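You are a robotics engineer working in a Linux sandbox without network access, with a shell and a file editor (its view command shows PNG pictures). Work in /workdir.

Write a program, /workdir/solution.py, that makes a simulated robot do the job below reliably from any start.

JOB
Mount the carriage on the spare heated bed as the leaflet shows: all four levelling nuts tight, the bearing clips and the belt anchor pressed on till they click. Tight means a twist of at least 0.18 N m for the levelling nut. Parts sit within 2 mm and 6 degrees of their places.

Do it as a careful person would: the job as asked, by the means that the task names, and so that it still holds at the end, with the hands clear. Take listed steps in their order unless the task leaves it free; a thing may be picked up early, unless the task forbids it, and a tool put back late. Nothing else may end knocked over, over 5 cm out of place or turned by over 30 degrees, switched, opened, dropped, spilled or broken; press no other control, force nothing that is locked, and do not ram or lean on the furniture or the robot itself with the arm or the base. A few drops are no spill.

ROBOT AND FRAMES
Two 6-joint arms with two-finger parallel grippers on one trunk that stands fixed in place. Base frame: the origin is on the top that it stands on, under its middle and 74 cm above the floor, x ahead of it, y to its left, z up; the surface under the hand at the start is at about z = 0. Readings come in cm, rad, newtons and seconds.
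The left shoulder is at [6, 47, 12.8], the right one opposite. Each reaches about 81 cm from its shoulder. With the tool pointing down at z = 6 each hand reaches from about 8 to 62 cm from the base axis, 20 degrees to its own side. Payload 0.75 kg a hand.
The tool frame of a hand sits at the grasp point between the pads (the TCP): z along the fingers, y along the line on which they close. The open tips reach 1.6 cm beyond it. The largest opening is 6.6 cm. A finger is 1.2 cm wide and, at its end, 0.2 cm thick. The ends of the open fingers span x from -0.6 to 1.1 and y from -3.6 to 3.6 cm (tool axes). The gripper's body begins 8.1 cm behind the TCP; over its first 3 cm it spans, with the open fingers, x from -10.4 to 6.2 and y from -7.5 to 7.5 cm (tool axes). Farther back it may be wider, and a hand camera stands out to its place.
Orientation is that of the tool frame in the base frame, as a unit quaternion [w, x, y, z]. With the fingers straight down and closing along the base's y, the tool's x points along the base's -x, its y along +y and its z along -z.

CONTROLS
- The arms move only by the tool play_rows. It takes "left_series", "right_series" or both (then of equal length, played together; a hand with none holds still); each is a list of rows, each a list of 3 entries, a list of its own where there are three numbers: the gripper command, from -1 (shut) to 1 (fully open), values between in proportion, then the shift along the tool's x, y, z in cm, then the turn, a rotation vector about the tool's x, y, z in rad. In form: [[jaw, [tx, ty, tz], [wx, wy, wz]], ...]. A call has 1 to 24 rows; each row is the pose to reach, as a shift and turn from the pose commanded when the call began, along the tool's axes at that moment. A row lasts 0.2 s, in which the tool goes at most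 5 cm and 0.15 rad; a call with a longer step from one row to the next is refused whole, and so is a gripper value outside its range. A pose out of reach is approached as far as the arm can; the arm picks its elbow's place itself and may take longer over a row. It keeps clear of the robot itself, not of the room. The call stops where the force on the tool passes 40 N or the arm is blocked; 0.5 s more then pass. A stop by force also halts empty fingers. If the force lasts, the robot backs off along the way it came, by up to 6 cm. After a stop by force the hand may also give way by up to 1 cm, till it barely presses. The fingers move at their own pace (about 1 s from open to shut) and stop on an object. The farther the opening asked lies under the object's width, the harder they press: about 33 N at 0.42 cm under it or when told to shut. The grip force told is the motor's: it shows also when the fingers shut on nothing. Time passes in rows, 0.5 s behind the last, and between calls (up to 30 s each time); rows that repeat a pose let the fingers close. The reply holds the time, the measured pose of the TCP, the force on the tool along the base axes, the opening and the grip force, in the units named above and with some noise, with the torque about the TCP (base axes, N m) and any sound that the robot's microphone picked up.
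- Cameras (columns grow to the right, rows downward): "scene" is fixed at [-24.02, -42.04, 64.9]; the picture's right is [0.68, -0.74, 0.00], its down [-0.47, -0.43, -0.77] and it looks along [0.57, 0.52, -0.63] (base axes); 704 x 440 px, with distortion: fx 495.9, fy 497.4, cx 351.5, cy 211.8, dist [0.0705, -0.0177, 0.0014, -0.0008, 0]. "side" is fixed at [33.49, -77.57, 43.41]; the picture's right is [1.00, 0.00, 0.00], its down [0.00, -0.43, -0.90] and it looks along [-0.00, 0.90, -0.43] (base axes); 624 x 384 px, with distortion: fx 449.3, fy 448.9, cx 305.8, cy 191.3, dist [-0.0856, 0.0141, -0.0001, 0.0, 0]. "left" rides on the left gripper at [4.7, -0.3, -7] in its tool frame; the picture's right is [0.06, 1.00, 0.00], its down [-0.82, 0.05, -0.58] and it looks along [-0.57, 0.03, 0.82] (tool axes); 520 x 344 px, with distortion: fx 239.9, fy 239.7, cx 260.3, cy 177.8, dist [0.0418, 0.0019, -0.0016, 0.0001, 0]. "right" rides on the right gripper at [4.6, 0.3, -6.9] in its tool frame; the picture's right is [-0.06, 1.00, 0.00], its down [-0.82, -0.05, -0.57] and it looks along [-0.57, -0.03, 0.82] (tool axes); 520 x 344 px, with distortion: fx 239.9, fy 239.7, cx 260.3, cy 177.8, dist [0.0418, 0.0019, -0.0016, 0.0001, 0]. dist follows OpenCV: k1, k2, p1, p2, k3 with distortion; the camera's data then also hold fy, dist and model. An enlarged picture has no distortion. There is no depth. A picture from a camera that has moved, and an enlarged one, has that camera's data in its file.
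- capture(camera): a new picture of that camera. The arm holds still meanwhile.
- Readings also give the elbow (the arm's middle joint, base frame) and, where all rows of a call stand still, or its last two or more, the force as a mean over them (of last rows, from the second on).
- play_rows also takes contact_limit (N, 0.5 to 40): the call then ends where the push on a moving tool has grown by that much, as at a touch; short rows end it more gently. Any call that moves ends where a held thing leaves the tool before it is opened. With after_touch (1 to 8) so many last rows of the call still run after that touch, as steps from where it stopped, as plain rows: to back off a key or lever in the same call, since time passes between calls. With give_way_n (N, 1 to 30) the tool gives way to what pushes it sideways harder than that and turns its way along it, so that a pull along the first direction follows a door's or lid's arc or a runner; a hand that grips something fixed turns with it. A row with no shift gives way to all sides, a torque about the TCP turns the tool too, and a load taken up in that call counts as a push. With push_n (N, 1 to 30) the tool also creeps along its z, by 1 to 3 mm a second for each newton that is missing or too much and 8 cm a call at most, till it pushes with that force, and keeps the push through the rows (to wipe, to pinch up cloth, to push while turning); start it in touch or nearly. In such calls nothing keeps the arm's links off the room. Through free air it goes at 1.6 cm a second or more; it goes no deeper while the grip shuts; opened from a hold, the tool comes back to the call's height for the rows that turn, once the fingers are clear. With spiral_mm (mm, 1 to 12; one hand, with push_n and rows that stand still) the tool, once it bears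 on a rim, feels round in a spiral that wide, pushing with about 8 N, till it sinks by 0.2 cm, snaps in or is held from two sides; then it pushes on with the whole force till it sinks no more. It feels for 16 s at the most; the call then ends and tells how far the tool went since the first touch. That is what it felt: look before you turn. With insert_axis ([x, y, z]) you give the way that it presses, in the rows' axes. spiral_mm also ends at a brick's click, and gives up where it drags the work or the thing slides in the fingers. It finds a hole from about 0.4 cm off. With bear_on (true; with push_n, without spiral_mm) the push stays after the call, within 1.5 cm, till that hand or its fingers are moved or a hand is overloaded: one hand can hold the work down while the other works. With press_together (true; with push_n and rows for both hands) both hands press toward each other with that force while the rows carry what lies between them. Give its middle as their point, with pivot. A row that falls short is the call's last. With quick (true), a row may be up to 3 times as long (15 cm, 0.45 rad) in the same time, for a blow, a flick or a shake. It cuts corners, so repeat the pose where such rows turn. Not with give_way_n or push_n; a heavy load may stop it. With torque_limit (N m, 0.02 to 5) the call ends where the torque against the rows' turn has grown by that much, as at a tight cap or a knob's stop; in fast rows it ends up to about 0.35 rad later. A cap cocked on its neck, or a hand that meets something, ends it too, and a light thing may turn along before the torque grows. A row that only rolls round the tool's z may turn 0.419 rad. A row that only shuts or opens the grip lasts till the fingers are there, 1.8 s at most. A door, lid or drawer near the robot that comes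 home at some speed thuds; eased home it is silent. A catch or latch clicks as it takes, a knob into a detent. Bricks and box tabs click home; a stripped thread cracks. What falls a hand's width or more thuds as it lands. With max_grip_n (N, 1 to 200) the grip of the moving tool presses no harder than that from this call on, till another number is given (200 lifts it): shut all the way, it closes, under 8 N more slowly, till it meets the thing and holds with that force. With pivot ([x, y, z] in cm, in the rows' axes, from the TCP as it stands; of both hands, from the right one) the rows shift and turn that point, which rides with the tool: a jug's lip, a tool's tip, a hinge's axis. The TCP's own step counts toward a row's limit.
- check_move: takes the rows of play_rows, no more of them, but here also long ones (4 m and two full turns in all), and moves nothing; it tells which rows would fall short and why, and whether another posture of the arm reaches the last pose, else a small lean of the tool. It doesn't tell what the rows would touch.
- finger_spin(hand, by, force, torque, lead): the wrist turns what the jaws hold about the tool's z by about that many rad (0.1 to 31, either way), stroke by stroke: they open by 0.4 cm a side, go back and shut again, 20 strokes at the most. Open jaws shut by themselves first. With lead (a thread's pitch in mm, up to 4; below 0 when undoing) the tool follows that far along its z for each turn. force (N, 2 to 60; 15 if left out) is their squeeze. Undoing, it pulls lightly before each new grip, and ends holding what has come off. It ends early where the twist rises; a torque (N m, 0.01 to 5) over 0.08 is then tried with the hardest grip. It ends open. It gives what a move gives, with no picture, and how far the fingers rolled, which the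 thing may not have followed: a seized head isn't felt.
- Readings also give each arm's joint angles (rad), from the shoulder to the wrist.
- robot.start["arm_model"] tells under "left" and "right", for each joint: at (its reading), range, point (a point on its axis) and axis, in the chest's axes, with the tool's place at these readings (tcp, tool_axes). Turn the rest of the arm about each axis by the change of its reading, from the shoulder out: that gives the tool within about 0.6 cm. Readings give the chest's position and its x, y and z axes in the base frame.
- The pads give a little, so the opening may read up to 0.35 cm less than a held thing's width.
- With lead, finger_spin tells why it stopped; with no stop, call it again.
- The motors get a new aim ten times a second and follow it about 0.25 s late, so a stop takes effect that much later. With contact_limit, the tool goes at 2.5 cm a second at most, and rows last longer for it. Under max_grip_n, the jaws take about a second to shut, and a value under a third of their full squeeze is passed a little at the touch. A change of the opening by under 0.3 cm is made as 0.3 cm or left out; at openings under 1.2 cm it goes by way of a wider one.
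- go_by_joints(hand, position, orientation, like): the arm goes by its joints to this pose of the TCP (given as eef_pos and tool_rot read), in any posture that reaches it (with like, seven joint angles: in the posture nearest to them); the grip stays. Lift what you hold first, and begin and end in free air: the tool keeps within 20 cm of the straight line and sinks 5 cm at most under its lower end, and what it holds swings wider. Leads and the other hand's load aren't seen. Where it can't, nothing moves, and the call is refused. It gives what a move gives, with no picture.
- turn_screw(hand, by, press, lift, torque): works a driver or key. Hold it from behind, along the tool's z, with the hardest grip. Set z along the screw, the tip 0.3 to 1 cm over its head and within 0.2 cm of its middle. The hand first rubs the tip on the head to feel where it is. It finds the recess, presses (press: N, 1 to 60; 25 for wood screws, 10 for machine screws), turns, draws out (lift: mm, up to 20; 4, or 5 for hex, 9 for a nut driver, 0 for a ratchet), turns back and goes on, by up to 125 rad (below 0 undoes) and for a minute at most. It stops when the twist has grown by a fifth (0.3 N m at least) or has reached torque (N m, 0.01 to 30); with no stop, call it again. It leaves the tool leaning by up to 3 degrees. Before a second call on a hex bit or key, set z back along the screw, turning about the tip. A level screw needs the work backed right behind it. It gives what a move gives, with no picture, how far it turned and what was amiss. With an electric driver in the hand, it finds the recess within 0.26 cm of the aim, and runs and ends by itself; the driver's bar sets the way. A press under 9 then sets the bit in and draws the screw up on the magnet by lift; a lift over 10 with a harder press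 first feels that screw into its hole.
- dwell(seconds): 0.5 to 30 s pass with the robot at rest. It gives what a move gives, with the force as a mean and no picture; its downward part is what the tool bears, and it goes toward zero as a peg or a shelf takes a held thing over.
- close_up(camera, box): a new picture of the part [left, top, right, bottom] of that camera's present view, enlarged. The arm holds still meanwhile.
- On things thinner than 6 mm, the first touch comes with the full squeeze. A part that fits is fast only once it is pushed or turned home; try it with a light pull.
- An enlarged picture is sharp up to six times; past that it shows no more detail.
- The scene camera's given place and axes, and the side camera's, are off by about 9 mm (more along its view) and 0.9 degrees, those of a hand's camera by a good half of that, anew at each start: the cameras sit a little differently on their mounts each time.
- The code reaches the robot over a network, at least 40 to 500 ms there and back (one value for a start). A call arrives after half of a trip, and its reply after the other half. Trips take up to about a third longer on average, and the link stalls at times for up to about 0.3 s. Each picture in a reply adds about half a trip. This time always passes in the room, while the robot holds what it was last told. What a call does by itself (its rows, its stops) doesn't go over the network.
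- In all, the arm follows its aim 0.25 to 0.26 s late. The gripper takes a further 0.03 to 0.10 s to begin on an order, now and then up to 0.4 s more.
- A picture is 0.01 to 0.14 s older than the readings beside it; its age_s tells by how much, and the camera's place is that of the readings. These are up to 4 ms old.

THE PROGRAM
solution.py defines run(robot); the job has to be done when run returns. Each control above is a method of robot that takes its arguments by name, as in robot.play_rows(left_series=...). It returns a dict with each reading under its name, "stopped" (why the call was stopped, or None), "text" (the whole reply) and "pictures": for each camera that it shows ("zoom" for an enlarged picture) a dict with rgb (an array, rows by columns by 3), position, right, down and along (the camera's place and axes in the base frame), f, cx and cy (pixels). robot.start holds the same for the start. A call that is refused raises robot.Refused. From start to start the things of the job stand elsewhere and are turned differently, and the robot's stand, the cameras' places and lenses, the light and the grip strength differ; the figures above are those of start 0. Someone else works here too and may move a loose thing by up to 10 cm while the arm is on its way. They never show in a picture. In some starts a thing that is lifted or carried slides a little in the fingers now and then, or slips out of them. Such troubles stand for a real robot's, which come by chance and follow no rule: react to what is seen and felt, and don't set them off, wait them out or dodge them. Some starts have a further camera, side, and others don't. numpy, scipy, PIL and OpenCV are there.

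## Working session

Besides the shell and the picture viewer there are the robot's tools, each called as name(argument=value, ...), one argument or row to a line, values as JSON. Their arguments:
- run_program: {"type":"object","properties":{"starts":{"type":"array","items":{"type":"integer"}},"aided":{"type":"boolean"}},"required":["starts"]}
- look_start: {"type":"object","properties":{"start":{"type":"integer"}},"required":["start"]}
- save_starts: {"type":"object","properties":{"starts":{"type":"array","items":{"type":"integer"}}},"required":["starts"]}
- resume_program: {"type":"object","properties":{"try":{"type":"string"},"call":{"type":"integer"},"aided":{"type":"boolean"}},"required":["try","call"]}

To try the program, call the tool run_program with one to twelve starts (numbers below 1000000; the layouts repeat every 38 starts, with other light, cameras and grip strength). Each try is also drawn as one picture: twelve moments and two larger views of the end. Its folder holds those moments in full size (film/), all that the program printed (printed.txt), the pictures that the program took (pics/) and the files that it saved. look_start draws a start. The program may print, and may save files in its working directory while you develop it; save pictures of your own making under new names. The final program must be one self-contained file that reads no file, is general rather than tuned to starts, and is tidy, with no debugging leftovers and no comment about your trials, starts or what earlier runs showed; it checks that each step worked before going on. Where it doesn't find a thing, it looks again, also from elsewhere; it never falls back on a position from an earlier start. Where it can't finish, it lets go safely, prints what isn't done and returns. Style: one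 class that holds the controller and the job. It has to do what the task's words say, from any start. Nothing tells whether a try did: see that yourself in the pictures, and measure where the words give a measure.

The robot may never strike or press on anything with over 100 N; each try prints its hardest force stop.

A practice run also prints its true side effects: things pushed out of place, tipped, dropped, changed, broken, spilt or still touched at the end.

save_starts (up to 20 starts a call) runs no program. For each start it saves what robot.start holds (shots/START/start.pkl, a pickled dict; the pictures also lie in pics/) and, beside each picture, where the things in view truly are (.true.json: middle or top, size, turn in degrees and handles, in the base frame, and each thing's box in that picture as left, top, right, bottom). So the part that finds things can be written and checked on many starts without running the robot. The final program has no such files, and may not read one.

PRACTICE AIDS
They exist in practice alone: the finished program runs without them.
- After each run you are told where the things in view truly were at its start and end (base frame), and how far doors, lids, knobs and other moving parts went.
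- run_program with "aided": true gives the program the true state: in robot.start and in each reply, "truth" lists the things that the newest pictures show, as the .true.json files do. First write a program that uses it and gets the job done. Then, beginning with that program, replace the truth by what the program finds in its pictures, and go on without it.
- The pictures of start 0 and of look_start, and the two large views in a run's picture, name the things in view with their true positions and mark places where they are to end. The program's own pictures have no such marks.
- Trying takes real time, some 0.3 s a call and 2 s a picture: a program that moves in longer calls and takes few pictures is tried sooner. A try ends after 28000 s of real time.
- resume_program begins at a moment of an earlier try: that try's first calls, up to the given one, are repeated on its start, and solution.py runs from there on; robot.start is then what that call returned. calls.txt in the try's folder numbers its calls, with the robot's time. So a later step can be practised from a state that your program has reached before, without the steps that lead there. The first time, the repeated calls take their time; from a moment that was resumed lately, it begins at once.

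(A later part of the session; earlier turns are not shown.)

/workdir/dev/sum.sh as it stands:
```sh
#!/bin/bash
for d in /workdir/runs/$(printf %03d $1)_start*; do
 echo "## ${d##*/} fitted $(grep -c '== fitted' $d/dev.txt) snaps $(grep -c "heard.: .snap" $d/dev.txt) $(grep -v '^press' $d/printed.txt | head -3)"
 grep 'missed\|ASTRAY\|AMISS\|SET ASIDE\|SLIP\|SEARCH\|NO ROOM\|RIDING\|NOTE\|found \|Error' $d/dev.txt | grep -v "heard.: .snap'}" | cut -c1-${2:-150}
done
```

run_program(
  starts=[204,211,212,213,214,215,216,217,218,219,220,221],
)

```text
start 204: the program ran to its end; ended at 3065 s after 1712 calls; force stops 0; side effects: none; picture: runs/048_start204/film.png
truly, at the start (base frame, cm): bed carriage middle [32.1, 42.6, 1.7], turned -56.0 degrees; silicone spacer middle [17.2, -9.0, 0.9], turned 95.0 degrees; linear bearing middle [46.8, -8.7, 0.7], turned 173.0 degrees; silicone spacer middle [49.9, 2.7, 0.9], turned 10.0 degrees; linear bearing middle [38.7, -24.4, 1.0], turned -112.0 degrees; silicone spacer middle [11.3, -1.3, 0.9], turned -88.0 degrees; linear bearing middle [17.3, -13.5, 0.7], turned 39.0 degrees; silicone spacer middle [31.2, -19.3, 0.9], turned -125.0 degrees; linear bearing middle [42.7, -7.6, 0.7], turned 174.0 degrees; levelling nut middle [52.0, 15.6, 0.5], turned 85.0 degrees; levelling nut middle [51.4, 8.3, 0.5], turned 44.0 degrees; levelling nut middle [43.6, -19.8, 0.5], turned -105.0 degrees; levelling nut middle [28.4, -26.1, 0.5], turned 115.0 degrees; bearing clip middle [59.6, -26.5, 1.0], turned 20.0 degrees; bearing clip middle [17.7, -30.2, 1.0], turned 20.0 degrees; bearing clip middle [51.5, -10.6, 1.0], turned -68.0 degrees
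truly, at the end (base frame, cm): bed carriage middle [34.7, 8.1, 3.5], turned -90.0 degrees; silicone spacer middle [27.2, -1.9, 2.0], turned 126.0 degrees; linear bearing middle [31.2, 13.3, 4.0], turned -90.0 degrees; silicone spacer middle [42.2, 18.1, 2.0], turned -54.0 degrees; linear bearing middle [38.0, 13.4, 4.0], turned 90.0 degrees; silicone spacer middle [27.3, 18.1, 2.0], turned -127.0 degrees; linear bearing middle [38.0, 2.9, 4.0], turned 90.0 degrees; silicone spacer middle [42.2, -1.9, 2.0], turned -51.0 degrees; linear bearing middle [31.2, 2.9, 4.0], turned 90.0 degrees; levelling nut middle [27.2, 18.1, 3.8], turned 70.0 degrees; levelling nut middle [42.2, 18.1, 3.8], turned -60.0 degrees; levelling nut middle [42.2, -1.9, 3.8], turned -95.0 degrees; levelling nut middle [27.2, -1.9, 3.8], turned 99.0 degrees; bearing clip middle [31.3, 2.9, 4.3], turned 90.0 degrees; bearing clip middle [38.1, 2.9, 4.3], turned -90.0 degrees; bearing clip middle [38.1, 13.3, 4.3], turned -90.0 degrees
press None stops None

start 211: the program ran to its end; ended at 2631 s after 1401 calls; force stops 1, the hardest at 40 N; side effects: none; picture: runs/048_start211/film.png
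truly, at the start (base frame, cm): bed carriage middle [40.1, 55.3, 1.5], turned -99.0 degrees; silicone spacer middle [22.0, 2.0, 0.9], turned -3.0 degrees; linear bearing middle [38.5, 2.2, 0.7], turned -134.0 degrees; silicone spacer middle [19.9, -14.4, 0.9], turned 162.0 degrees; linear bearing middle [29.6, -3.6, 0.7], turned -146.0 degrees; silicone spacer middle [34.5, -22.9, 0.9], turned 93.0 degrees; linear bearing middle [5.7, 5.5, 0.7], turned -142.0 degrees; silicone spacer middle [49.4, -8.7, 0.9], turned 173.0 degrees; linear bearing middle [44.6, -21.0, 0.7], turned 50.0 degrees; levelling nut middle [51.5, 12.1, 0.5], turned -66.0 degrees; levelling nut middle [52.6, 1.6, 0.5], turned 132.0 degrees; levelling nut middle [50.4, 33.5, 0.5], turned 39.0 degrees; levelling nut middle [7.4, -8.0, 0.5], turned 27.0 degrees; bearing clip middle [22.3, 34.0, 1.0], turned 26.0 degrees; bearing clip middle [61.4, -14.0, 1.0], turned -154.0 degrees; bearing clip middle [47.3, -2.5, 1.0], turned 93.0 degrees
truly, at the end (base frame, cm): bed carriage middle [34.7, 18.1, 3.5], turned -90.0 degrees; silicone spacer middle [42.2, 8.1, 2.0], turned -173.0 degrees; linear bearing middle [38.0, 13.0, 4.0], turned 90.0 degrees; silicone spacer middle [27.2, 28.1, 2.0], turned -172.0 degrees; linear bearing middle [31.3, 23.3, 4.0], turned -91.0 degrees; silicone spacer middle [42.3, 28.1, 2.0], turned 84.0 degrees; linear bearing middle [38.0, 23.4, 4.0], turned -90.0 degrees; silicone spacer middle [27.3, 8.0, 2.0], turned -177.0 degrees; linear bearing middle [31.2, 13.0, 4.0], turned -90.0 degrees; levelling nut middle [42.2, 28.1, 3.8], turned -174.0 degrees; levelling nut middle [27.2, 8.1, 3.8], turned 159.0 degrees; levelling nut middle [42.2, 8.1, 3.8], turned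 -79.0 degrees; levelling nut middle [27.2, 28.1, 3.8], turned -44.0 degrees; bearing clip middle [22.3, 34.0, 1.0], turned 26.0 degrees; bearing clip middle [61.4, -14.0, 1.0], turned -154.0 degrees; bearing clip middle [31.3, 23.3, 4.3], turned -90.0 degrees
Not done: row 1 steps farther than a row can; nothing moved. Still to be mounted: clip, clip, anchor.
press None stops 1, the hardest at 40 N

start 212: the program ran to its end; ended at 2472 s after 1622 calls; force stops 0; side effects: none; picture: runs/048_start212/film.png
truly, at the start (base frame, cm): bed carriage middle [32.6, 36.8, 1.9], turned -177.0 degrees; silicone spacer middle [47.6, 5.2, 0.9], turned -112.0 degrees; linear bearing middle [51.2, 10.0, 0.7], turned -87.0 degrees; silicone spacer middle [20.2, 10.1, 0.9], turned 174.0 degrees; linear bearing middle [13.6, 1.6, 0.7], turned -168.0 degrees; silicone spacer middle [37.1, -31.9, 0.9], turned 88.0 degrees; linear bearing middle [24.9, -11.8, 0.7], turned -103.0 degrees; silicone spacer middle [53.7, -20.1, 0.9], turned 75.0 degrees; linear bearing middle [50.7, 0.9, 0.7], turned 152.0 degrees; levelling nut middle [20.1, -23.8, 0.5], turned -8.0 degrees; levelling nut middle [30.1, -27.2, 0.5], turned -94.0 degrees; levelling nut middle [42.3, -19.7, 0.5], turned 179.0 degrees; levelling nut middle [29.4, -18.8, 0.5], turned 101.0 degrees; bearing clip middle [43.8, -9.0, 1.0], turned -6.0 degrees; bearing clip middle [67.1, -16.9, 1.0], turned 178.0 degrees; bearing clip middle [31.5, -32.7, 1.0], turned 14.0 degrees
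truly, at the end (base frame, cm): bed carriage middle [34.7, 8.0, 3.5], turned 90.0 degrees; silicone spacer middle [27.3, 17.9, 2.0], turned -128.0 degrees; linear bearing middle [31.3, 13.3, 4.0], turned 90.0 degrees; silicone spacer middle [42.3, -2.1, 2.0], turned -156.0 degrees; linear bearing middle [38.1, 2.8, 4.0], turned -90.0 degrees; silicone spacer middle [42.3, 17.9, 2.0], turned 81.0 degrees; linear bearing middle [31.3, 2.8, 4.0], turned -90.0 degrees; silicone spacer middle [27.3, -2.1, 2.0], turned 105.0 degrees; linear bearing middle [38.1, 13.2, 4.0], turned 89.0 degrees; levelling nut middle [42.3, 17.9, 3.8], turned -101.0 degrees; levelling nut middle [27.2, -2.0, 3.8], turned -91.0 degrees; levelling nut middle [27.3, 18.0, 3.8], turned -165.0 degrees; levelling nut middle [42.2, -2.1, 3.8], turned 104.0 degrees; bearing clip middle [38.1, 2.8, 4.3], turned -90.0 degrees; bearing clip middle [38.1, 13.2, 4.3], turned -90.0 degrees; bearing clip middle [31.3, 13.2, 4.3], turned 90.0 degrees
press None stops None

start 213: the program ran to its end; ended at 2765 s after 1632 calls; force stops 1, the hardest at 40 N; side effects: none; picture: runs/048_start213/film.png
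truly, at the start (base frame, cm): bed carriage middle [43.3, 42.1, 1.7], turned 97.0 degrees; silicone spacer middle [27.7, 23.4, 0.9], turned 27.0 degrees; linear bearing middle [23.7, 13.7, 0.7], turned 16.0 degrees; silicone spacer middle [55.0, -0.1, 0.9], turned 11.0 degrees; linear bearing middle [44.1, -30.5, 0.7], turned -62.0 degrees; silicone spacer middle [29.8, -21.0, 0.9], turned -101.0 degrees; linear bearing middle [16.1, 6.7, 0.7], turned 26.0 degrees; silicone spacer middle [20.3, -20.5, 0.9], turned 31.0 degrees; linear bearing middle [47.4, -14.8, 0.7], turned 59.0 degrees; levelling nut middle [53.0, -19.5, 0.5], turned -70.0 degrees; levelling nut middle [49.1, 13.5, 0.5], turned 94.0 degrees; levelling nut middle [49.5, -8.2, 0.5], turned 139.0 degrees; levelling nut middle [25.7, -11.1, 0.5], turned 178.0 degrees; bearing clip middle [42.3, -22.5, 1.0], turned 1.0 degrees; bearing clip middle [19.7, -24.5, 1.0], turned 20.0 degrees; bearing clip middle [47.3, -20.4, 1.0], turned 83.0 degrees
truly, at the end (base frame, cm): bed carriage middle [34.7, 8.1, 3.5], turned 90.0 degrees; silicone spacer middle [27.2, 18.0, 2.0], turned 25.0 degrees; linear bearing middle [38.1, 13.4, 4.0], turned 90.0 degrees; silicone spacer middle [42.2, 18.0, 2.0], turned -8.0 degrees; linear bearing middle [31.2, 2.9, 4.0], turned 90.0 degrees; silicone spacer middle [27.2, -2.0, 2.0], turned -98.0 degrees; linear bearing middle [38.0, 3.0, 4.0], turned -90.0 degrees; silicone spacer middle [42.2, -2.0, 2.0], turned 68.0 degrees; linear bearing middle [31.3, 13.3, 4.0], turned 90.0 degrees; levelling nut middle [42.2, 18.1, 3.8], turned -135.0 degrees; levelling nut middle [27.2, 18.1, 3.8], turned 44.0 degrees; levelling nut middle [42.2, -1.9, 3.8], turned 141.0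 degrees; levelling nut middle [27.2, -1.9, 3.8], turned 144.0 degrees; bearing clip middle [38.1, 13.3, 4.3], turned -90.0 degrees; bearing clip middle [31.3, 2.9, 4.3], turned -90.0 degrees; bearing clip middle [38.1, 2.9, 4.3], turned 90.0 degrees
press None stops 1, the hardest at 40 N

start 214: the program ran to its end; ended at 2353 s after 1573 calls; force stops 0; side effects: none; picture: runs/048_start214/film.png
truly, at the start (base frame, cm): bed carriage middle [33.2, 36.3, 1.8], turned -82.0 degrees; silicone spacer middle [45.5, -6.3, 0.9], turned 44.0 degrees; linear bearing middle [10.1, -5.9, 0.7], turned 12.0 degrees; silicone spacer middle [20.1, -36.6, 0.9], turned 151.0 degrees; linear bearing middle [48.5, -10.7, 0.7], turned 72.0 degrees; silicone spacer middle [15.1, 5.0, 0.9], turned -147.0 degrees; linear bearing middle [16.8, -2.6, 0.7], turned 53.0 degrees; silicone spacer middle [41.6, -27.0, 0.9], turned 49.0 degrees; linear bearing middle [19.9, -9.1, 0.7], turned -36.0 degrees; levelling nut middle [62.7, -25.8, 0.5], turned -1.0 degrees; levelling nut middle [46.9, -19.9, 0.5], turned -113.0 degrees; levelling nut middle [46.8, -27.3, 0.5], turned -66.0 degrees; levelling nut middle [19.4, -17.7, 0.5], turned 119.0 degrees; bearing clip middle [49.5, 2.4, 1.0], turned 9.0 degrees; bearing clip middle [47.6, 18.3, 1.0], turned -169.0 degrees; bearing clip middle [60.4, -30.5, 1.0], turned 150.0 degrees
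truly, at the end (base frame, cm): bed carriage middle [34.7, 8.1, 3.5], turned -90.0 degrees; silicone spacer middle [42.2, 17.9, 2.0], turned -8.0 degrees; linear bearing middle [31.2, 13.3, 4.0], turned -90.0 degrees; silicone spacer middle [27.3, -2.0, 2.0], turned 173.0 degrees; linear bearing middle [38.0, 13.3, 4.0], turned 90.0 degrees; silicone spacer middle [27.2, 18.0, 2.0], turned -156.0 degrees; linear bearing middle [38.0, 2.9, 4.0], turned -90.0 degrees; silicone spacer middle [42.2, -2.0, 2.0], turned 112.0 degrees; linear bearing middle [31.3, 2.8, 4.0], turned -91.0 degrees; levelling nut middle [42.2, 18.0, 3.8], turned 133.0 degrees; levelling nut middle [27.2, -2.0, 3.8], turned -150.0 degrees; levelling nut middle [42.2, -2.0, 3.8], turned -30.0 degrees; levelling nut middle [27.2, 18.0, 3.8], turned -59.0 degrees; bearing clip middle [38.1, 13.3, 4.3], turned -90.0 degrees; bearing clip middle [31.3, 2.9, 4.3], turned -90.0 degrees; bearing clip middle [31.3, 13.3, 4.3], turned 90.0 degrees
press None stops None

start 215: the program ran to its end; ended at 2870 s after 1793 calls; force stops 0; side effects: none; picture: runs/048_start215/film.png
truly, at the start (base frame, cm): bed carriage middle [29.8, 36.0, 1.7], turned 41.0 degrees; silicone spacer middle [51.5, -11.6, 0.9], turned -169.0 degrees; linear bearing middle [15.9, -12.2, 0.7], turned -88.0 degrees; silicone spacer middle [31.4, -30.4, 0.9], turned -53.0 degrees; linear bearing middle [48.6, -26.6, 0.7], turned -70.0 degrees; silicone spacer middle [48.3, 5.5, 0.9], turned 93.0 degrees; linear bearing middle [36.4, -22.2, 1.1], turned -87.0 degrees; silicone spacer middle [35.3, -31.0, 0.9], turned -62.0 degrees; linear bearing middle [19.1, 0.2, 0.7], turned -65.0 degrees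; levelling nut middle [27.9, -15.8, 0.5], turned 95.0 degrees; levelling nut middle [18.2, -24.5, 0.5], turned -49.0 degrees; levelling nut middle [24.6, -21.7, 0.5], turned -91.0 degrees; levelling nut middle [55.0, -24.0, 0.5], turned 35.0 degrees; bearing clip middle [53.5, 3.4, 1.0], turned 31.0 degrees; bearing clip middle [21.4, -7.7, 1.0], turned 33.0 degrees; bearing clip middle [48.6, -4.7, 1.0], turned 31.0 degrees
truly, at the end (base frame, cm): bed carriage middle [34.7, 8.1, 3.5], turned -90.0 degrees; silicone spacer middle [27.2, -2.1, 2.0], turned -142.0 degrees; linear bearing middle [31.2, 13.3, 4.0], turned -90.0 degrees; silicone spacer middle [27.3, 18.0, 2.0], turned 37.0 degrees; linear bearing middle [38.0, 13.2, 4.0], turned -90.0 degrees; silicone spacer middle [42.3, 17.9, 2.0], turned 14.0 degrees; linear bearing middle [31.2, 2.9, 4.0], turned -90.0 degrees; silicone spacer middle [42.2, -2.0, 2.0], turned -9.0 degrees; linear bearing middle [38.0, 2.9, 4.0], turned 90.0 degrees; levelling nut middle [27.2, -2.0, 3.8], turned 67.0 degrees; levelling nut middle [42.2, -2.0, 3.8], turned -78.0 degrees; levelling nut middle [42.2, 18.0, 3.8], turned -154.0 degrees; levelling nut middle [27.2, 18.0, 3.8], turned 81.0 degrees; bearing clip middle [38.1, 13.3, 4.3], turned -91.0 degrees; bearing clip middle [38.1, 2.9, 4.3], turned -90.0 degrees; bearing clip middle [31.3, 2.9, 4.3], turned -90.0 degrees
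press None stops None

start 216: the program ran to its end; ended at 2326 s after 1480 calls; force stops 0; side effects: none; picture: runs/048_start216/film.png
truly, at the start (base frame, cm): bed carriage middle [26.4, 35.7, 1.6], turned -23.0 degrees; silicone spacer middle [29.1, -31.7, 0.9], turned -117.0 degrees; linear bearing middle [58.8, -20.1, 0.7], turned -83.0 degrees; silicone spacer middle [51.0, -18.3, 0.9], turned -8.0 degrees; linear bearing middle [54.3, 7.3, 0.7], turned 70.0 degrees; silicone spacer middle [28.6, -15.4, 0.9], turned -12.0 degrees; linear bearing middle [14.5, -10.3, 0.7], turned 112.0 degrees; silicone spacer middle [50.8, -9.7, 0.9], turned -154.0 degrees; linear bearing middle [24.9, -28.2, 0.7], turned -133.0 degrees; levelling nut middle [17.4, 2.4, 0.5], turned -145.0 degrees; levelling nut middle [24.0, -22.6, 0.5], turned -18.0 degrees; levelling nut middle [56.9, -11.8, 0.5], turned 16.0 degrees; levelling nut middle [20.3, -12.3, 0.5], turned 71.0 degrees; bearing clip middle [14.5, 14.7, 1.0], turned 96.0 degrees; bearing clip middle [52.4, -4.2, 1.0], turned -30.0 degrees; bearing clip middle [43.6, -28.8, 1.0], turned -92.0 degrees
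truly, at the end (base frame, cm): bed carriage middle [34.7, 8.1, 3.5], turned -90.0 degrees; silicone spacer middle [27.3, -2.0, 2.0], turned -98.0 degrees; linear bearing middle [31.2, 2.9, 4.0], turned -90.0 degrees; silicone spacer middle [27.2, 18.0, 2.0], turned 113.0 degrees; linear bearing middle [38.1, 13.3, 4.0], turned 90.0 degrees; silicone spacer middle [42.3, 18.0, 2.0], turned -56.0 degrees; linear bearing middle [31.3, 13.3, 4.0], turned 90.0 degrees; silicone spacer middle [42.2, -1.9, 2.0], turned -113.0 degrees; linear bearing middle [38.0, 2.9, 4.0], turned -91.0 degrees; levelling nut middle [42.2, -2.0, 3.8], turned -161.0 degrees; levelling nut middle [27.2, -2.0, 3.8], turned -48.0 degrees; levelling nut middle [42.2, 18.0, 3.8], turned -14.0 degrees; levelling nut middle [27.2, 18.0, 3.8], turned 68.0 degrees; bearing clip middle [38.1, 2.8, 4.3], turned -90.0 degrees; bearing clip middle [38.1, 13.2, 4.3], turned -91.0 degrees; bearing clip middle [31.3, 13.3, 4.3], turned 90.0 degrees
press None stops None

start 217: the program ran to its end; ended at 2771 s after 1547 calls; force stops 0; side effects: none; picture: runs/048_start217/film.png
truly, at the start (base frame, cm): bed carriage middle [38.9, 36.0, 1.9], turned 86.0 degrees; silicone spacer middle [14.6, -22.4, 0.9], turned 178.0 degrees; linear bearing middle [19.8, 13.0, 0.7], turned 47.0 degrees; silicone spacer middle [57.5, -16.5, 0.9], turned -154.0 degrees; linear bearing middle [23.5, -26.9, 0.7], turned -87.0 degrees; silicone spacer middle [21.1, 3.6, 0.9], turned 142.0 degrees; linear bearing middle [41.2, -20.3, 0.7], turned -106.0 degrees; silicone spacer middle [42.7, -13.5, 0.9], turned 94.0 degrees; linear bearing middle [13.1, 3.4, 0.7], turned 2.0 degrees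; levelling nut middle [12.3, 8.3, 0.5], turned -18.0 degrees; levelling nut middle [55.6, -11.5, 0.5], turned 127.0 degrees; levelling nut middle [30.9, -24.1, 0.5], turned 73.0 degrees; levelling nut middle [49.8, -7.1, 0.5], turned 85.0 degrees; bearing clip middle [20.2, -19.2, 1.0], turned -172.0 degrees; bearing clip middle [37.1, -32.4, 1.0], turned -30.0 degrees; bearing clip middle [58.8, -20.9, 1.0], turned 94.0 degrees
truly, at the end (base frame, cm): bed carriage middle [34.7, 8.0, 3.5], turned 90.0 degrees; silicone spacer middle [27.2, -2.1, 2.0], turned 173.0 degrees; linear bearing middle [38.1, 2.8, 4.0], turned -90.0 degrees; silicone spacer middle [42.2, 17.9, 2.0], turned -145.0 degrees; linear bearing middle [38.1, 13.3, 4.0], turned -90.0 degrees; silicone spacer middle [42.3, -2.1, 2.0], turned 158.0 degrees; linear bearing middle [31.2, 2.9, 4.0], turned -90.0 degrees; silicone spacer middle [27.2, 18.0, 2.0], turned 157.0 degrees; linear bearing middle [31.3, 13.3, 4.0], turned -90.0 degrees; levelling nut middle [27.3, 18.0, 3.8], turned -29.0 degrees; levelling nut middle [42.3, 18.0, 3.8], turned 92.0 degrees; levelling nut middle [42.2, -2.0, 3.8], turned 78.0 degrees; levelling nut middle [27.2, -2.0, 3.8], turned 50.0 degrees; bearing clip middle [31.3, 2.8, 4.3], turned 90.0 degrees; bearing clip middle [31.3, 13.2, 4.3], turned 90.0 degrees; bearing clip middle [38.1, 13.2, 4.3], turned 90.0 degrees
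press None stops None

start 218: the program ran to its end; ended at 2488 s after 1540 calls; force stops 0; side effects: none; picture: runs/048_start218/film.png
truly, at the start (base frame, cm): bed carriage middle [26.8, 42.1, 1.9], turned -117.0 degrees; silicone spacer middle [37.2, -27.3, 0.9], turned -59.0 degrees; linear bearing middle [44.1, 16.6, 0.7], turned 81.0 degrees; silicone spacer middle [14.9, -0.7, 0.9], turned 40.0 degrees; linear bearing middle [48.1, 3.5, 0.7], turned -91.0 degrees; silicone spacer middle [11.9, 17.3, 0.9], turned -33.0 degrees; linear bearing middle [26.0, -26.9, 0.7], turned 58.0 degrees; silicone spacer middle [6.4, 5.6, 0.9], turned -139.0 degrees; linear bearing middle [44.8, -1.5, 0.7], turned -151.0 degrees; levelling nut middle [44.4, -24.7, 0.5], turned -167.0 degrees; levelling nut middle [6.6, -11.4, 0.5], turned 72.0 degrees; levelling nut middle [45.3, -8.4, 0.5], turned 95.0 degrees; levelling nut middle [36.9, -5.8, 0.5], turned -40.0 degrees; bearing clip middle [43.5, 6.8, 1.0], turned 113.0 degrees; bearing clip middle [11.5, 5.9, 1.0], turned 52.0 degrees; bearing clip middle [55.1, -14.8, 1.0], turned -46.0 degrees
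truly, at the end (base frame, cm): bed carriage middle [29.7, 13.1, 3.5], turned -90.0 degrees; silicone spacer middle [37.3, 3.1, 2.0], turned -14.0 degrees; linear bearing middle [33.0, 8.0, 4.0], turned -90.0 degrees; silicone spacer middle [22.2, 3.1, 2.0], turned 34.0 degrees; linear bearing middle [33.1, 18.4, 4.0], turned 90.0 degrees; silicone spacer middle [22.2, 23.0, 2.0], turned -23.0 degrees; linear bearing middle [26.2, 18.4, 4.0], turned 90.0 degrees; silicone spacer middle [37.2, 23.0, 2.0], turned -171.0 degrees; linear bearing middle [26.3, 7.9, 4.0], turned -90.0 degrees; levelling nut middle [37.2, 3.1, 3.8], turned -167.0 degrees; levelling nut middle [22.2, 23.1, 3.8], turned 53.0 degrees; levelling nut middle [22.2, 3.1, 3.8], turned 57.0 degrees; levelling nut middle [37.2, 23.1, 3.8], turned -139.0 degrees; bearing clip middle [26.3, 18.3, 4.3], turned 90.0 degrees; bearing clip middle [33.1, 7.9, 4.3], turned -90.0 degrees; bearing clip middle [33.1, 18.3, 4.3], turned -90.0 degrees
press None stops None

start 219: the program ran to its end; ended at 2559 s after 1505 calls; force stops 0; side effects: none; picture: runs/048_start219/film.png
truly, at the start (base frame, cm): bed carriage middle [30.4, 49.6, 1.9], turned 128.0 degrees; silicone spacer middle [25.3, -9.7, 0.9], turned -164.0 degrees; linear bearing middle [12.9, -5.6, 0.7], turned -131.0 degrees; silicone spacer middle [19.0, 12.5, 0.9], turned 117.0 degrees; linear bearing middle [55.5, -13.3, 0.7], turned -62.0 degrees; silicone spacer middle [51.8, -1.5, 0.9], turned -125.0 degrees; linear bearing middle [8.4, 0.8, 0.7], turned -75.0 degrees; silicone spacer middle [46.8, 11.1, 0.9], turned 85.0 degrees; linear bearing middle [46.8, -19.5, 0.7], turned -149.0 degrees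; levelling nut middle [19.6, -9.5, 0.5], turned -90.0 degrees; levelling nut middle [19.9, 6.8, 0.5], turned 172.0 degrees; levelling nut middle [51.4, 15.7, 0.5], turned 161.0 degrees; levelling nut middle [50.5, 4.8, 0.5], turned -114.0 degrees; bearing clip middle [62.4, -10.6, 1.0], turned 48.0 degrees; bearing clip middle [45.9, -7.5, 1.0], turned 66.0 degrees; bearing clip middle [26.2, -0.1, 1.0], turned 102.0 degrees
truly, at the end (base frame, cm): bed carriage middle [34.7, 18.1, 3.5], turned 90.0 degrees; silicone spacer middle [27.2, 8.0, 2.0], turned -161.0 degrees; linear bearing middle [38.1, 12.9, 4.0], turned 90.0 degrees; silicone spacer middle [42.2, 8.1, 2.0], turned -54.0 degrees; linear bearing middle [31.2, 13.0, 4.0], turned 90.0 degrees; silicone spacer middle [42.2, 28.0, 2.0], turned -144.0 degrees; linear bearing middle [38.0, 23.4, 4.0], turned -90.0 degrees; linear bearing middle [31.2, 23.4, 4.0], turned -90.0 degrees; levelling nut middle [27.2, 8.1, 3.8], turned -127.0 degrees; levelling nut middle [42.2, 8.1, 3.8], turned -38.0 degrees; levelling nut middle [27.2, 28.1, 3.8], turned -164.0 degrees; levelling nut middle [42.2, 28.1, 3.8], turned 129.0 degrees; bearing clip middle [38.1, 23.3, 4.3], turned -90.0 degrees; bearing clip middle [31.3, 12.9, 4.3], turned -90.0 degrees; bearing clip middle [38.1, 12.9, 4.3], turned -90.0 degrees; bearing clip middle [31.3, 23.3, 4.3], turned 90.0 degrees
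press None stops None

start 220: the program ran to its end; ended at 2591 s after 1480 calls; force stops 1, the hardest at 40 N; side effects: none; picture: runs/048_start220/film.png
truly, at the start (base frame, cm): bed carriage middle [34.6, 50.3, 1.8], turned -34.0 degrees; silicone spacer middle [12.6, -0.6, 0.9], turned -17.0 degrees; linear bearing middle [57.2, -5.2, 0.7], turned 19.0 degrees; silicone spacer middle [36.3, -7.7, 0.9], turned -144.0 degrees; linear bearing middle [39.1, -0.2, 0.7], turned 32.0 degrees; silicone spacer middle [21.8, -0.7, 0.9], turned 83.0 degrees; linear bearing middle [4.1, -8.9, 0.7], turned 144.0 degrees; silicone spacer middle [45.1, -19.4, 0.9], turned -47.0 degrees; linear bearing middle [14.2, -16.2, 0.7], turned -158.0 degrees; levelling nut middle [9.4, 13.7, 0.5], turned 159.0 degrees; levelling nut middle [44.5, -2.1, 0.5], turned 47.0 degrees; levelling nut middle [43.6, 29.7, 0.5], turned 97.0 degrees; levelling nut middle [37.0, -16.8, 0.5], turned -123.0 degrees; bearing clip middle [16.5, 20.3, 1.0], turned 34.0 degrees; bearing clip middle [46.9, 8.9, 1.0], turned 108.0 degrees; bearing clip middle [54.3, -13.8, 1.0], turned -84.0 degrees
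truly, at the end (base frame, cm): bed carriage middle [29.7, 18.1, 3.5], turned -90.0 degrees; silicone spacer middle [22.3, 28.1, 2.0], turned -21.0 degrees; linear bearing middle [26.3, 12.9, 4.0], turned -90.0 degrees; silicone spacer middle [37.2, 28.0, 2.0], turned 162.0 degrees; linear bearing middle [33.0, 12.9, 4.0], turned -90.0 degrees; silicone spacer middle [37.2, 8.1, 2.0], turned -98.0 degrees; linear bearing middle [33.1, 23.3, 4.0], turned -90.0 degrees; silicone spacer middle [22.3, 8.1, 2.0], turned 10.0 degrees; linear bearing middle [26.3, 23.4, 4.0], turned 90.0 degrees; levelling nut middle [22.3, 28.0, 3.8], turned 159.0 degrees; levelling nut middle [37.3, 28.0, 3.8], turned -65.0 degrees; levelling nut middle [37.2, 8.0, 3.8], turned -159.0 degrees; levelling nut middle [22.2, 8.0, 3.8], turned -138.0 degrees; bearing clip middle [33.1, 12.9, 4.3], turned -90.0 degrees; bearing clip middle [33.1, 23.3, 4.3], turned 90.0 degrees; bearing clip middle [26.3, 12.9, 4.3], turned 90.0 degrees
press None stops 1, the hardest at 40 N

start 221: the program ran to its end; ended at 3781 s after 2072 calls; force stops 0; side effects: none; picture: runs/048_start221/film.png
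truly, at the start (base frame, cm): bed carriage middle [31.6, 41.3, 1.8], turned -141.0 degrees; silicone spacer middle [27.9, -31.8, 0.9], turned 103.0 degrees; linear bearing middle [48.6, 5.2, 0.7], turned -73.0 degrees; silicone spacer middle [4.2, -16.2, 0.9], turned -32.0 degrees; linear bearing middle [43.4, -7.6, 0.7], turned -47.0 degrees; silicone spacer middle [57.6, -23.1, 0.9], turned -150.0 degrees; linear bearing middle [45.9, -22.6, 0.7], turned -38.0 degrees; silicone spacer middle [18.7, -22.6, 0.9], turned 8.0 degrees; linear bearing middle [35.0, -32.9, 0.7], turned -92.0 degrees; levelling nut middle [53.1, 19.3, 0.5], turned -89.0 degrees; levelling nut middle [45.0, -15.4, 0.5], turned -125.0 degrees; levelling nut middle [28.6, -26.2, 0.5], turned -33.0 degrees; levelling nut middle [17.6, -9.8, 0.5], turned -82.0 degrees; bearing clip middle [33.2, -6.3, 1.0], turned -112.0 degrees; bearing clip middle [53.8, -10.5, 1.0], turned 133.0 degrees; bearing clip middle [29.9, -16.9, 1.0], turned 136.0 degrees
truly, at the end (base frame, cm): bed carriage middle [34.7, 8.1, 3.5], turned 90.0 degrees; silicone spacer middle [27.2, -2.0, 2.0], turned 128.0 degrees; linear bearing middle [31.4, 13.3, 4.0], turned 90.0 degrees; silicone spacer middle [27.3, 18.1, 2.0], turned 7.0 degrees; linear bearing middle [31.4, 2.9, 4.0], turned -90.0 degrees; silicone spacer middle [42.3, 18.1, 2.0], turned -147.0 degrees; linear bearing middle [38.1, 13.3, 4.0], turned 90.0 degrees; silicone spacer middle [42.3, -2.0, 2.0], turned 20.0 degrees; linear bearing middle [38.1, 2.9, 4.0], turned 90.0 degrees; levelling nut middle [27.3, 18.1, 3.8], turned -73.0 degrees; levelling nut middle [42.3, 18.1, 3.8], turned -179.0 degrees; levelling nut middle [27.3, -1.9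, 3.8], turned -47.0 degrees; levelling nut middle [42.3, -1.9, 3.8], turned -116.0 degrees; bearing clip middle [31.3, 2.9, 4.3], turned -90.0 degrees; bearing clip middle [38.2, 13.3, 4.3], turned 90.0 degrees; bearing clip middle [38.1, 2.9, 4.3], turned 90.0 degrees
press None stops None
```

```bash
cd /workdir; dev/sum.sh 48 130 | grep -v "row 2"; python dev/drift.py 048 spacer; tail -32 runs/048_start211/dev.txt | cut -c1-200
```

```text
## 048_start204 fitted 18 snaps 5 
## 048_start211 fitted 15 snaps 2 Not done: row 1 steps farther than a row can; nothing moved. Still to be mounted: clip, clip, anchor.
[1094 2077s] SEARCH bearing
[1223 2323s] NOTE play_rows {'left hand out of reach, approached as far as the arm can': "row 9 (row 9: the arm would meet the rob
[1225 2326s] NOTE play_rows {'left hand out of reach, approached as far as the arm can': "row 6 (row 6: the arm would meet the rob
[1231 2333s] NOTE play_rows {'left hand out of reach, approached as far as the arm can': "row 3 (row 3: the arm would meet the rob
[1246 2371s] NOTE play_rows {'stopped': 'stopped in row 12 (left hand): the force on the tool passed its limit at 40 N (the readin
[1288 2429s] ASTRAY [12.12 -1.97  0.76] 0.35814884436144884
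[1290 2434s] NOTE play_rows {'left hand out of reach, approached as far as the arm can': "row 9 (row 9: the arm would meet the rob
[1386 2610s] NOTE play_rows {'left hand out of reach, approached as far as the arm can': "row 6 (row 6: the arm would meet the rob
[1388 2613s] NOTE play_rows {'left hand out of reach, approached as far as the arm can': "row 4 (row 4: the arm would meet the rob
## 048_start212 fitted 18 snaps 5 
## 048_start213 fitted 18 snaps 5 
[126 247s] NOTE play_rows {'stopped': 'stopped in row 1 (left hand): the force on the tool passed its limit at 40 N (the readings 
## 048_start214 fitted 18 snaps 5 
## 048_start215 fitted 18 snaps 5 
[144 267s] ASTRAY [-0.61  0.23 -0.09] 0.7900110271763983
[1546 2489s] NO ROOM [18. -2.  0.]
[1555 2502s] NO ROOM [16.  2.  0.]
[1564 2515s] NO ROOM [14. -2.  0.]
[1574 2530s] NO ROOM [18.  6.  0.]
## 048_start216 fitted 18 snaps 5 
## 048_start217 fitted 18 snaps 5 
[131 262s] NO ROOM [16. -6.  0.]
[139 275s] NO ROOM [12. -4.  0.]
[147 289s] NO ROOM [20. -8.  0.]
[1471 2622s] NO ROOM [12.  4.  0.]
[1482 2647s] NO ROOM [20.  8.  0.]
[1493 2674s] NO ROOM [12. -8.  0.]
[1504 2694s] NO ROOM [16. 10.  0.]
## 048_start218 fitted 18 snaps 5 
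[1091 1807s] AMISS bearing
[1101 1821s] SET ASIDE bearing
## 048_start219 fitted 18 snaps 5 
## 048_start220 fitted 18 snaps 5 
[90 199s] NOTE play_rows {'stopped': 'stopped in row 1 (left hand): the force on the tool passed its limit at 40 N (the readings a
[1027 1829s] ASTRAY [-0.52  0.83  0.37] 0.7839788381820387
[1367 2393s] SEARCH clip
## 048_start221 fitted 18 snaps 5 
[1724 3206s] SET ASIDE clip
[1907 3476s] SET ASIDE clip
spacer
 lean -20 5 median [-0.02  0.01 -0.05 -0.02  0.07] sd [0.02 0.08 0.02 0.05 0.08] tries 1.2
 lean -10 15 median [-0.01  0.   -0.01 -0.03  0.05] sd [0.05 0.02 0.06 0.1  0.09] tries 1.0
 lean 0 28 median [-0.01 -0.01 -0.    0.04  0.04] sd [0.09 0.06 0.07 0.11 0.07] tries 1.0
    if self.fit_part(self.fetch(kind, seat), seat):
                     ~~~~~~~~~~^^^^^^^^^^^^
  File "solution.py", line 1559, in fetch
    if not self.pick(hand, part, grips_of(hand, part.rest)):
           ~~~~~~~~~^^^^^^^^^^^^^^^^^^^^^^^^^^^^^^^^^^^^^^^
  File "solution.py", line 1430, in pick
    and self.grasp(hand, part, grip, self.blocks(part)))
        ~~~~~~~~~~^^^^^^^^^^^^^^^^^^^^^^^^^^^^^^^^^^^^^
  File "solution.py", line 1436, in grasp
    self.trim(hand, shift(*TIP), tips, 0.12, 0.03)
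    ~~~~~~~~~^^^^^^^^^^^^^^^^^^^^^^^^^^^^^^^^^^^^^
  File "solution.py", line 1003, in trim
    self.send(hand, [command - 0.005 * SHOULDER, command] * 2)
    ~~~~~~~~~^^^^^^^^^^^^^^^^^^^^^^^^^^^^^^^^^^^^^^^^^^^^^^^^^
  File "solution.py", line 886, in send
    reply = self.play(hand, steps, batch[-1])
  File "solution.py", line 896, in play
    reply = self.call("play_rows", **{hand + "_series": rows}, **limits)
  File "solution.py", line 1902, in call
    r=super().call(control,**k)
  File "solution.py", line 812, in call
    reply = getattr(self.robot, control)(**arguments)
  File "/workdir/dev/harness.py", line 8, in g
    try: r=f(**kw)
           ~^^^^^^
           ~~~~~~~~~~~~^^
Refused: row 1 steps farther than a row can; nothing moved
```

```bash
cd /workdir; awk -F'[][ ]' '$2>=1195 && $2<=1401' runs/048_start211/dev.txt | grep -v "feel\|held\|gauge\|^ \|press" | cut -c1-330 | head -90
```

```text
[1197 2276s] picked clip [19.94 11.93  0.01] [0.21 0.   2.48] 2.79 left (0, 270) [0. 0. 0.] [-0.06  0.09  0.08]
[1207 2292s]   trim [ 0.1   0.1  -0.63]
[1208 2295s]   trim [ 0.07  0.1  -0.07]
[1209 2297s]   trim [-0.02  0.02  0.04]
[1214 2304s] stop 0.08 [ 0.   -0.06] [-0.08 -0.01 -0.08]
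[1217 2309s] NOTE play_rows {'heard': 'snap'}
[1221 2316s] == fitted clip
[1223 2323s] NOTE play_rows {'left hand out of reach, approached as far as the arm can': "row 9 (row 9: the arm would meet the robot's body; short by 1.3 cm and 0.052 rad)"}
[1225 2326s] NOTE play_rows {'left hand out of reach, approached as far as the arm can': "row 6 (row 6: the arm would meet the robot's body; short by 0.8 cm and 0.017 rad)"}
[1228 2330s] NOTE play_rows {'left hand out of reach, approached as far as the arm can': "row 2 (row 2: the arm would meet the robot's body; short by 0.5 cm and 0.017 rad)"}
[1231 2333s] NOTE play_rows {'left hand out of reach, approached as far as the arm can': "row 3 (row 3: the arm would meet the robot's body; short by 0.5 cm and 0.017 rad)"}
[1233 2336s]   trim [ 21.32 -13.78 174.22]
[1234 2341s]   trim [-13.63  -4.5   84.3 ]
[1235 2344s]   trim [  47.46  -10.26 -117.76]
[1238 2355s]   trim [-0.11 -0.68 62.93]
[1239 2357s]   trim [ 6.86 -1.02 52.75]
[1240 2359s]   trim [ 4.52 -0.67 55.71]
[1241 2361s]   trim [ 4.68 -0.49 54.36]
[1242 2362s]   trim [ 5.89 -0.86 53.51]
[1243 2364s]   trim [ 5.52 -0.58 53.17]
[1244 2366s]   trim [ 6.49 -0.88 52.91]
[1246 2371s] NOTE play_rows {'stopped': 'stopped in row 12 (left hand): the force on the tool passed its limit at 40 N (the readings are from after the stop); the commanded pose is now the measured one'}
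[1288 2429s] ASTRAY [12.12 -1.97  0.76] 0.35814884436144884
[1290 2434s] NOTE play_rows {'left hand out of reach, approached as far as the arm can': "row 9 (row 9: the arm would meet the robot's body; short by 0.6 cm and 0.0 rad)"}
[1302 2463s]   trim [-0.06  0.32 -0.52]
[1303 2465s]   trim [ 0.05  0.07 -0.15]
[1308 2472s] picked clip [47.34 -2.57 -0.01] [0.48 0.   2.37] 2.76 right (-20, 270) [0. 0. 0.] [-0.09 -0.12 -0.12]
[1332 2522s]   trim [ 0.17 -0.19 -0.19]
[1333 2523s]   trim [ 0.02  0.07 -0.14]
[1338 2532s] picked clip [17.88 -0.36  0.04] [0.29 0.   2.48] 2.79 left (0, 90) [0. 0. 0.] [-0.01  0.01  0.08]
[1347 2546s]   trim [ 0.09 -0.16  0.34]
[1348 2549s]   trim [-0.06 -0.03  0.07]
[1349 2551s]   trim [-0.05 -0.02 -0.09]
[1350 2553s]   trim [-0.02  0.09 -0.16]
[1351 2554s]   trim [ 0.09 -0.04 -0.03]
[1352 2556s]   trim [ 0.09 -0.03 -0.02]
[1353 2558s]   trim [ 0.07 -0.02  0.2 ]
[1354 2560s]   trim [ 0.03 -0.01  0.21]
[1357 2564s] stop 0.51 [0.   0.06] [-0.18 -0.02 -0.51]
[1361 2567s]   trim [-0.11  0.07 -0.08]
[1362 2570s]   trim [-0.04  0.03 -0.07]
[1363 2572s]   trim [-0.03  0.02 -0.07]
[1367 2578s] stop 0.53 [0.   0.06] [-0.01  0.06 -0.53]
[1371 2581s]   trim [0.04 0.01 0.29]
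[1372 2584s]   trim [0.02 0.01 0.11]
[1376 2590s] stop 0.21 [0.   0.08] [-0.02  0.09 -0.21]
[1380 2597s] NOTE play_rows {'heard': 'snap'}
[1384 2604s] == fitted clip
[1386 2610s] NOTE play_rows {'left hand out of reach, approached as far as the arm can': "row 6 (row 6: the arm would meet the robot's body; short by 0.7 cm and 0.017 rad)"}
[1388 2613s] NOTE play_rows {'left hand out of reach, approached as far as the arm can': "row 4 (row 4: the arm would meet the robot's body; short by 0.9 cm and 0.017 rad)"}
[1391 2616s] NOTE play_rows {'left hand out of reach, approached as far as the arm can': "row 2 (row 2: the arm would meet the robot's body; short by 0.5 cm and 0.0 rad)"}
[1394 2620s] NOTE play_rows {'left hand out of reach, approached as far as the arm can': "row 2 (row 2: the arm would meet the robot's body; short by 0.3 cm and 0.0 rad)"}
[1396 2622s]   trim [  22.38  -12.07 -172.55]
[1397 2624s] NOTE play_rows {'left hand out of reach, approached as far as the arm can': "row 2 (row 2: the arm would meet the robot's body; short by 0.9 cm and 0.105 rad)"}
[1398 2625s] Traceback (most recent call last):
```

```bash
cd /workdir; sed -n 86,172p src/a_geometry.py
```

```text
# ----------------------------------------------------------------------------------- arms

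SIDE = {"left": 1, "right": -1}
DOWN = turn(Y, np.pi)
LINKS = [(Z, (0, 0, 0)), (Y, (0, 0, 0)), (Y, (5.95, 0, 30)), (Z, (0, 0, 20)), (Y, (0, 0, 10)), (Z, (0, 0, 19.975))]
JOINT_RANGE = np.array([[-1.0, -1.7, 0.40, -1.6, 0.3, -2.95], [2.2, 1.15, 3.0, 1.6, 2.1, 2.95]])
LINK_MASSES = [(1, 0.8, (2, 0, 21)), (2, 0.8, (0, 0, 10)), (3, 0.4, (0, 0, 5)), (5, 0.8, (0, 0, -10.5))]
CAMERA_MOUNT = {
    hand: pose(Rotation.from_matrix([[0.06 * s, -0.817, -0.574], [0.998, 0.049 * s, 0.034 * s],
                                     [0, -0.575, 0.818]]).as_matrix(), (4.7, -0.27 * s, -6.9))
    for hand, s in SIDE.items()}
SHOULDER = np.eye(6)[1]
TIP = np.array([0.35, 0, 1.6])
FULL_OPENING = 6.6


def shoulder(hand):
    return np.array([6, 47 * SIDE[hand], 12.8])


def link_frames(hand, joints):
    """Poses of the six links, the last being the tool's, at one or many sets of joint angles."""
    frame, frames = shift(*shoulder(hand)), []
    for k, (axis, offset) in enumerate(LINKS):
        frame = frame @ shift(*offset) @ turn(axis, joints[..., k] * (1 if axis == Y else -SIDE[hand]))
        frames.append(frame)
    return frames


def forward(hand, joints):
    return link_frames(hand, joints)[-1]


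def inverse(hand, tool):
    """Joint angles that give a tool pose with the elbow up, or None beyond the arm's length."""
    side = SIDE[hand]
    wrist = apply(tool, (0, 0, -19.975)) - shoulder(hand)
    upper, lower, crank = np.hypot(5.95, 30), 30, np.arctan2(5.95, 30)
    cosine = (wrist @ wrist - upper ** 2 - lower ** 2) / (2 * upper * lower)
    if abs(cosine) >= 1:
        return None
    bend, swing = np.arccos(cosine), np.arctan2(wrist[1], wrist[0])
    lean = np.arctan2(length(wrist[:2]), wrist[2]) - np.arctan2(lower * np.sin(bend), upper + lower * cosine)
    rest = inv(turn(Z, swing) @ turn(Y, lean + bend)) @ tool
    roll, pitch, spin = Rotation.from_matrix(rest[:3, :3]).as_euler("ZYZ")
    return np.array([-side * swing, lean - crank, bend + crank, -side * roll, pitch, -side * spin])


def arm_is_clear(hand, joints):
    """The left elbow must not swing out past the wall beside its foot, nor either forearm reach across the trunk."""
    swing, upper_arm, forearm = joints[0], 30 * np.sin(joints[1]), 30 * np.sin(joints[1] + joints[2])
    return (hand == "right" or -upper_arm * np.sin(swing) < 6) and (swing < 1.63 or upper_arm + forearm < 36)


def joint_torques(hand, joints, loads):
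    """Torques (N m) on the joints from forces (N), each given with its link and its point there."""
    frames, torques = link_frames(hand, joints), np.zeros(6)
    for link, force, point in loads:
        for k in range(link + 1):
            axis = frames[k][:3, LINKS[k][0]] * (1 if LINKS[k][0] == Y else -SIDE[hand])
            torques[k] += axis @ np.cross(apply(frames[link], point) - frames[k][:3, 3], force) / 100
    return torques


def joint_slack(hand, joints, payload):
    """How far each joint lies from its command while it is driven up, and while it is driven down."""
    weights = [(link, (0, 0, -9.81 * mass), point) for link, mass, point in LINK_MASSES + [(5, payload, TIP)]]
    load = joint_torques(hand, joints, weights)
    rising = np.array([-3.2, -2, -3, -2.5, -4.3, -4.3]) + np.array([0, 0.8, 0, 15, 0, 0]) * load
    falling = np.array([3.2, 15, 14, 2.5, 4.3, 4.3]) + np.array([0, 3, 0, 15, 0, 0]) * load
    return rising / 1000, falling / 1000


def hand_points(opening):
    """Points on the fingers, where they meet as they shut, and round the gripper's body, in tool axes."""
    half = opening / 2
    points = []
    for z in (1.6, 0.6, -0.6, -2, -3.5):
        grow = (1.6 - z) / 4.6
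        xs = np.linspace(-0.2 - 1.6 * grow, 0.9 + 0.9 * grow, 3)
        inner, outer = half + 0.4 * grow, half + 0.2 + 1.9 * grow
        points += product(xs, (-outer, -inner, 0, inner, outer), [z])
    points += product((-3, 0, 3), (-7.5, -5, -2.5, 0, 2.5, 5, 7.5), (-8, -11, -14))
    points += product((-10.4, -7, 6.2), (-3, 0, 3), (-8, -11, -14))
    points += product([6.2], (-2, 2), [-6.5])
    return np.array(points)
```

```bash
cd /workdir/dev; cat g.py; python g.py 48 211 1219 1250 left | cut -c1-220
```

```text
from off import *
n,s,a,b=map(int,sys.argv[1:5]);L=loadlog(n,s)
for e in L:
    if 'r' in e and a<=e['n']<=b:
        r=e['r'];k=e.get('k',e.get('args',{}))
        hand=sys.argv[5]
        print(e['n'],e.get('c',e.get('name')),r.get('clock'),r.get(hand+'_eef_pos'),r.get(hand+'_wrist_force'),r.get(hand+'_gripper_width'),r.get(hand+'_gripper_force'),np.array(r.get(hand+'_joint angles',[0])),r.get('stopped'),r.get('heard'))
1219 play_rows 2312.2 [37.65, 13.18, 5.96] [-2.2, 2.0, -3.0] 2.79 29.9 [ 0.79  0.47  0.    1.48  0.07  1.22 -2.32] None None
1220 play_rows 2313.7 [37.65, 13.17, 5.97] [-0.4, 1.7, -1.7] 3.78 0.1 [ 0.79  0.47  0.    1.48  0.07  1.22 -2.32] None None
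1221 play_rows 2315.8 [37.64, 13.22, 9.87] [-1.3, 0.3, -3.6] 3.78 0.2 [ 0.79  0.42  0.    1.41  0.07  1.33 -2.32] None None
1222 play_rows 2320.6 [26.04, 43.75, 21.7] [4.2, -0.3, 2.1] 4.17 0.0 [ 0.09 -0.51  0.    2.09  0.07  1.58 -2.02] None None
1223 play_rows 2323.3 [10.97, 47.61, 15.83] [2.5, 0.0, 2.7] 4.17 0.1 [-0.39 -1.13  0.    2.54  0.07  1.74 -1.83] None None
1224 go_by_joints 2324.4 [10.93, 47.53, 15.8] [-1.0, 1.3, -0.4] 4.17 0.0 [-0.37 -1.13  0.    2.54  0.07  1.74 -1.8 ] None None
1225 play_rows 2326.5 [12.7, 44.77, 14.0] [-2.3, 1.0, 2.5] 4.17 0.1 [ 0.12 -1.05  0.    2.59  0.07  1.61 -1.24] None None
1226 go_by_joints 2327.7 [12.71, 44.78, 13.98] [1.7, -1.5, -0.4] 4.17 0.0 [ 0.12 -1.04  0.    2.59  0.07  1.61 -1.25] None None
1227 close_up None None None None None [0] None None
1228 play_rows 2329.7 [12.73, 44.81, 13.95] [0.6, 0.1, 3.3] 4.17 0.1 [ 0.11 -1.04  0.    2.59  0.07  1.6  -1.25] None None
1229 go_by_joints 2330.8 [12.71, 44.81, 13.93] [2.0, -1.7, -0.4] 4.17 0.1 [ 0.11 -1.04  0.    2.59  0.07  1.6  -1.25] None None
1230 close_up None None None None None [0] None None
1231 play_rows 2333.1 [12.71, 44.69, 13.89] [0.6, 1.5, 3.5] 4.17 0.1 [ 0.13 -1.05  0.    2.59  0.07  1.6  -1.24] None None
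1232 go_by_joints 2334.2 [12.7, 44.69, 13.87] [1.8, -1.8, -0.8] 4.17 0.1 [ 0.12 -1.05  0.    2.59  0.07  1.6  -1.24] None None
1233 play_rows 2335.7 [12.7, 44.69, 13.87] [1.4, -1.3, -0.4] 4.17 0.1 [ 0.12 -1.05  0.    2.59  0.07  1.6  -1.24] None None
1234 play_rows 2340.8 [31.37, 39.76, 29.96] [-0.3, -0.4, 1.2] 4.17 0.1 [ 0.12 -1.05  0.    2.59  0.76  0.31 -2.98] None None
1235 play_rows 2343.9 [29.99, 35.85, 34.48] [-0.6, 0.4, 0.6] 4.17 0.2 [ 0.14 -1.05  0.    2.59  1.59  0.4  -2.77] None None
1236 play_rows 2347.8 [29.7, 35.39, 33.66] [0.4, -0.2, -0.7] 4.17 0.1 [ 0.13 -1.05  0.    2.59  1.49  0.45 -0.63] None None
1237 play_rows 2351.6 [29.3, 34.8, 32.71] [2.2, 2.0, 1.2] 4.17 0.0 [ 0.14 -1.05  0.    2.59  1.39  0.47  1.38] None None
1238 play_rows 2355.3 [29.05, 34.66, 31.86] [-0.5, -1.3, 0.6] 4.17 0.1 [ 0.12 -1.05  0.    2.59  1.32  0.52  2.94] None None
1239 play_rows 2357.0 [28.58, 33.93, 32.37] [0.4, -0.9, -0.4] 4.17 0.2 [ 0.13 -1.05  0.    2.59  1.38  0.54  2.94] None None
1240 play_rows 2358.9 [28.58, 33.86, 32.21] [-0.5, 0.8, 0.4] 4.17 0.1 [ 0.14 -1.05  0.    2.59  1.36  0.53  2.96] None None
1241 play_rows 2360.8 [28.5, 33.82, 32.29] [-0.4, -1.6, -0.6] 4.17 0.1 [ 0.13 -1.05  0.    2.59  1.38  0.55  2.95] None None
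1242 play_rows 2362.5 [28.61, 33.95, 32.32] [-0.1, -2.2, -0.4] 4.17 0.0 [ 0.13 -1.05  0.    2.59  1.37  0.54  2.95] None None
1243 play_rows 2364.2 [28.51, 33.86, 32.36] [0.2, -1.5, 1.4] 4.17 0.0 [ 0.12 -1.05  0.    2.59  1.39  0.56  2.94] None None
1244 play_rows 2365.9 [28.61, 33.94, 32.37] [0.0, -1.6, -0.3] 4.17 0.1 [ 0.12 -1.05  0.    2.59  1.39  0.55  2.93] None None
1245 play_rows 2367.6 [28.56, 33.88, 32.23] [0.4, 0.1, -0.9] 4.17 0.1 [ 0.13 -1.05  0.    2.59  1.37  0.54  2.95] None None
1246 play_rows 2371.0 [33.93, 33.28, 3.34] [-0.2, -0.1, 4.2] 4.08 0.0 [ 0.12 -0.06  0.    2.59  1.37  0.55  2.95] stopped in row 12 (left hand): the force on the tool passed its limit at 40 N (the readings are from after
1247 go_by_joints 2372.1 [33.95, 33.27, 3.37] [-2.3, 1.8, 4.1] 4.17 0.1 [ 0.12 -0.06  0.    2.59  1.37  0.55  2.95] None None
1248 play_rows 2373.4 [34.03, 33.24, 3.42] [-1.0, 1.3, 1.4] 4.17 0.1 [ 0.12 -0.06  0.    2.59  1.38  0.55  2.94] None None
1249 play_rows 2374.7 [33.96, 33.27, 3.36] [-0.4, -1.9, 1.1] 4.14 0.0 [ 0.12 -0.06  0.    2.59  1.37  0.55  2.95] None None
1250 play_rows 2376.0 [34.0, 33.25, 3.38] [-2.0, 1.2, 2.9] 4.17 0.1 [ 0.12 -0.06  0.    2.59  1.37  0.55  2.94] None None
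```

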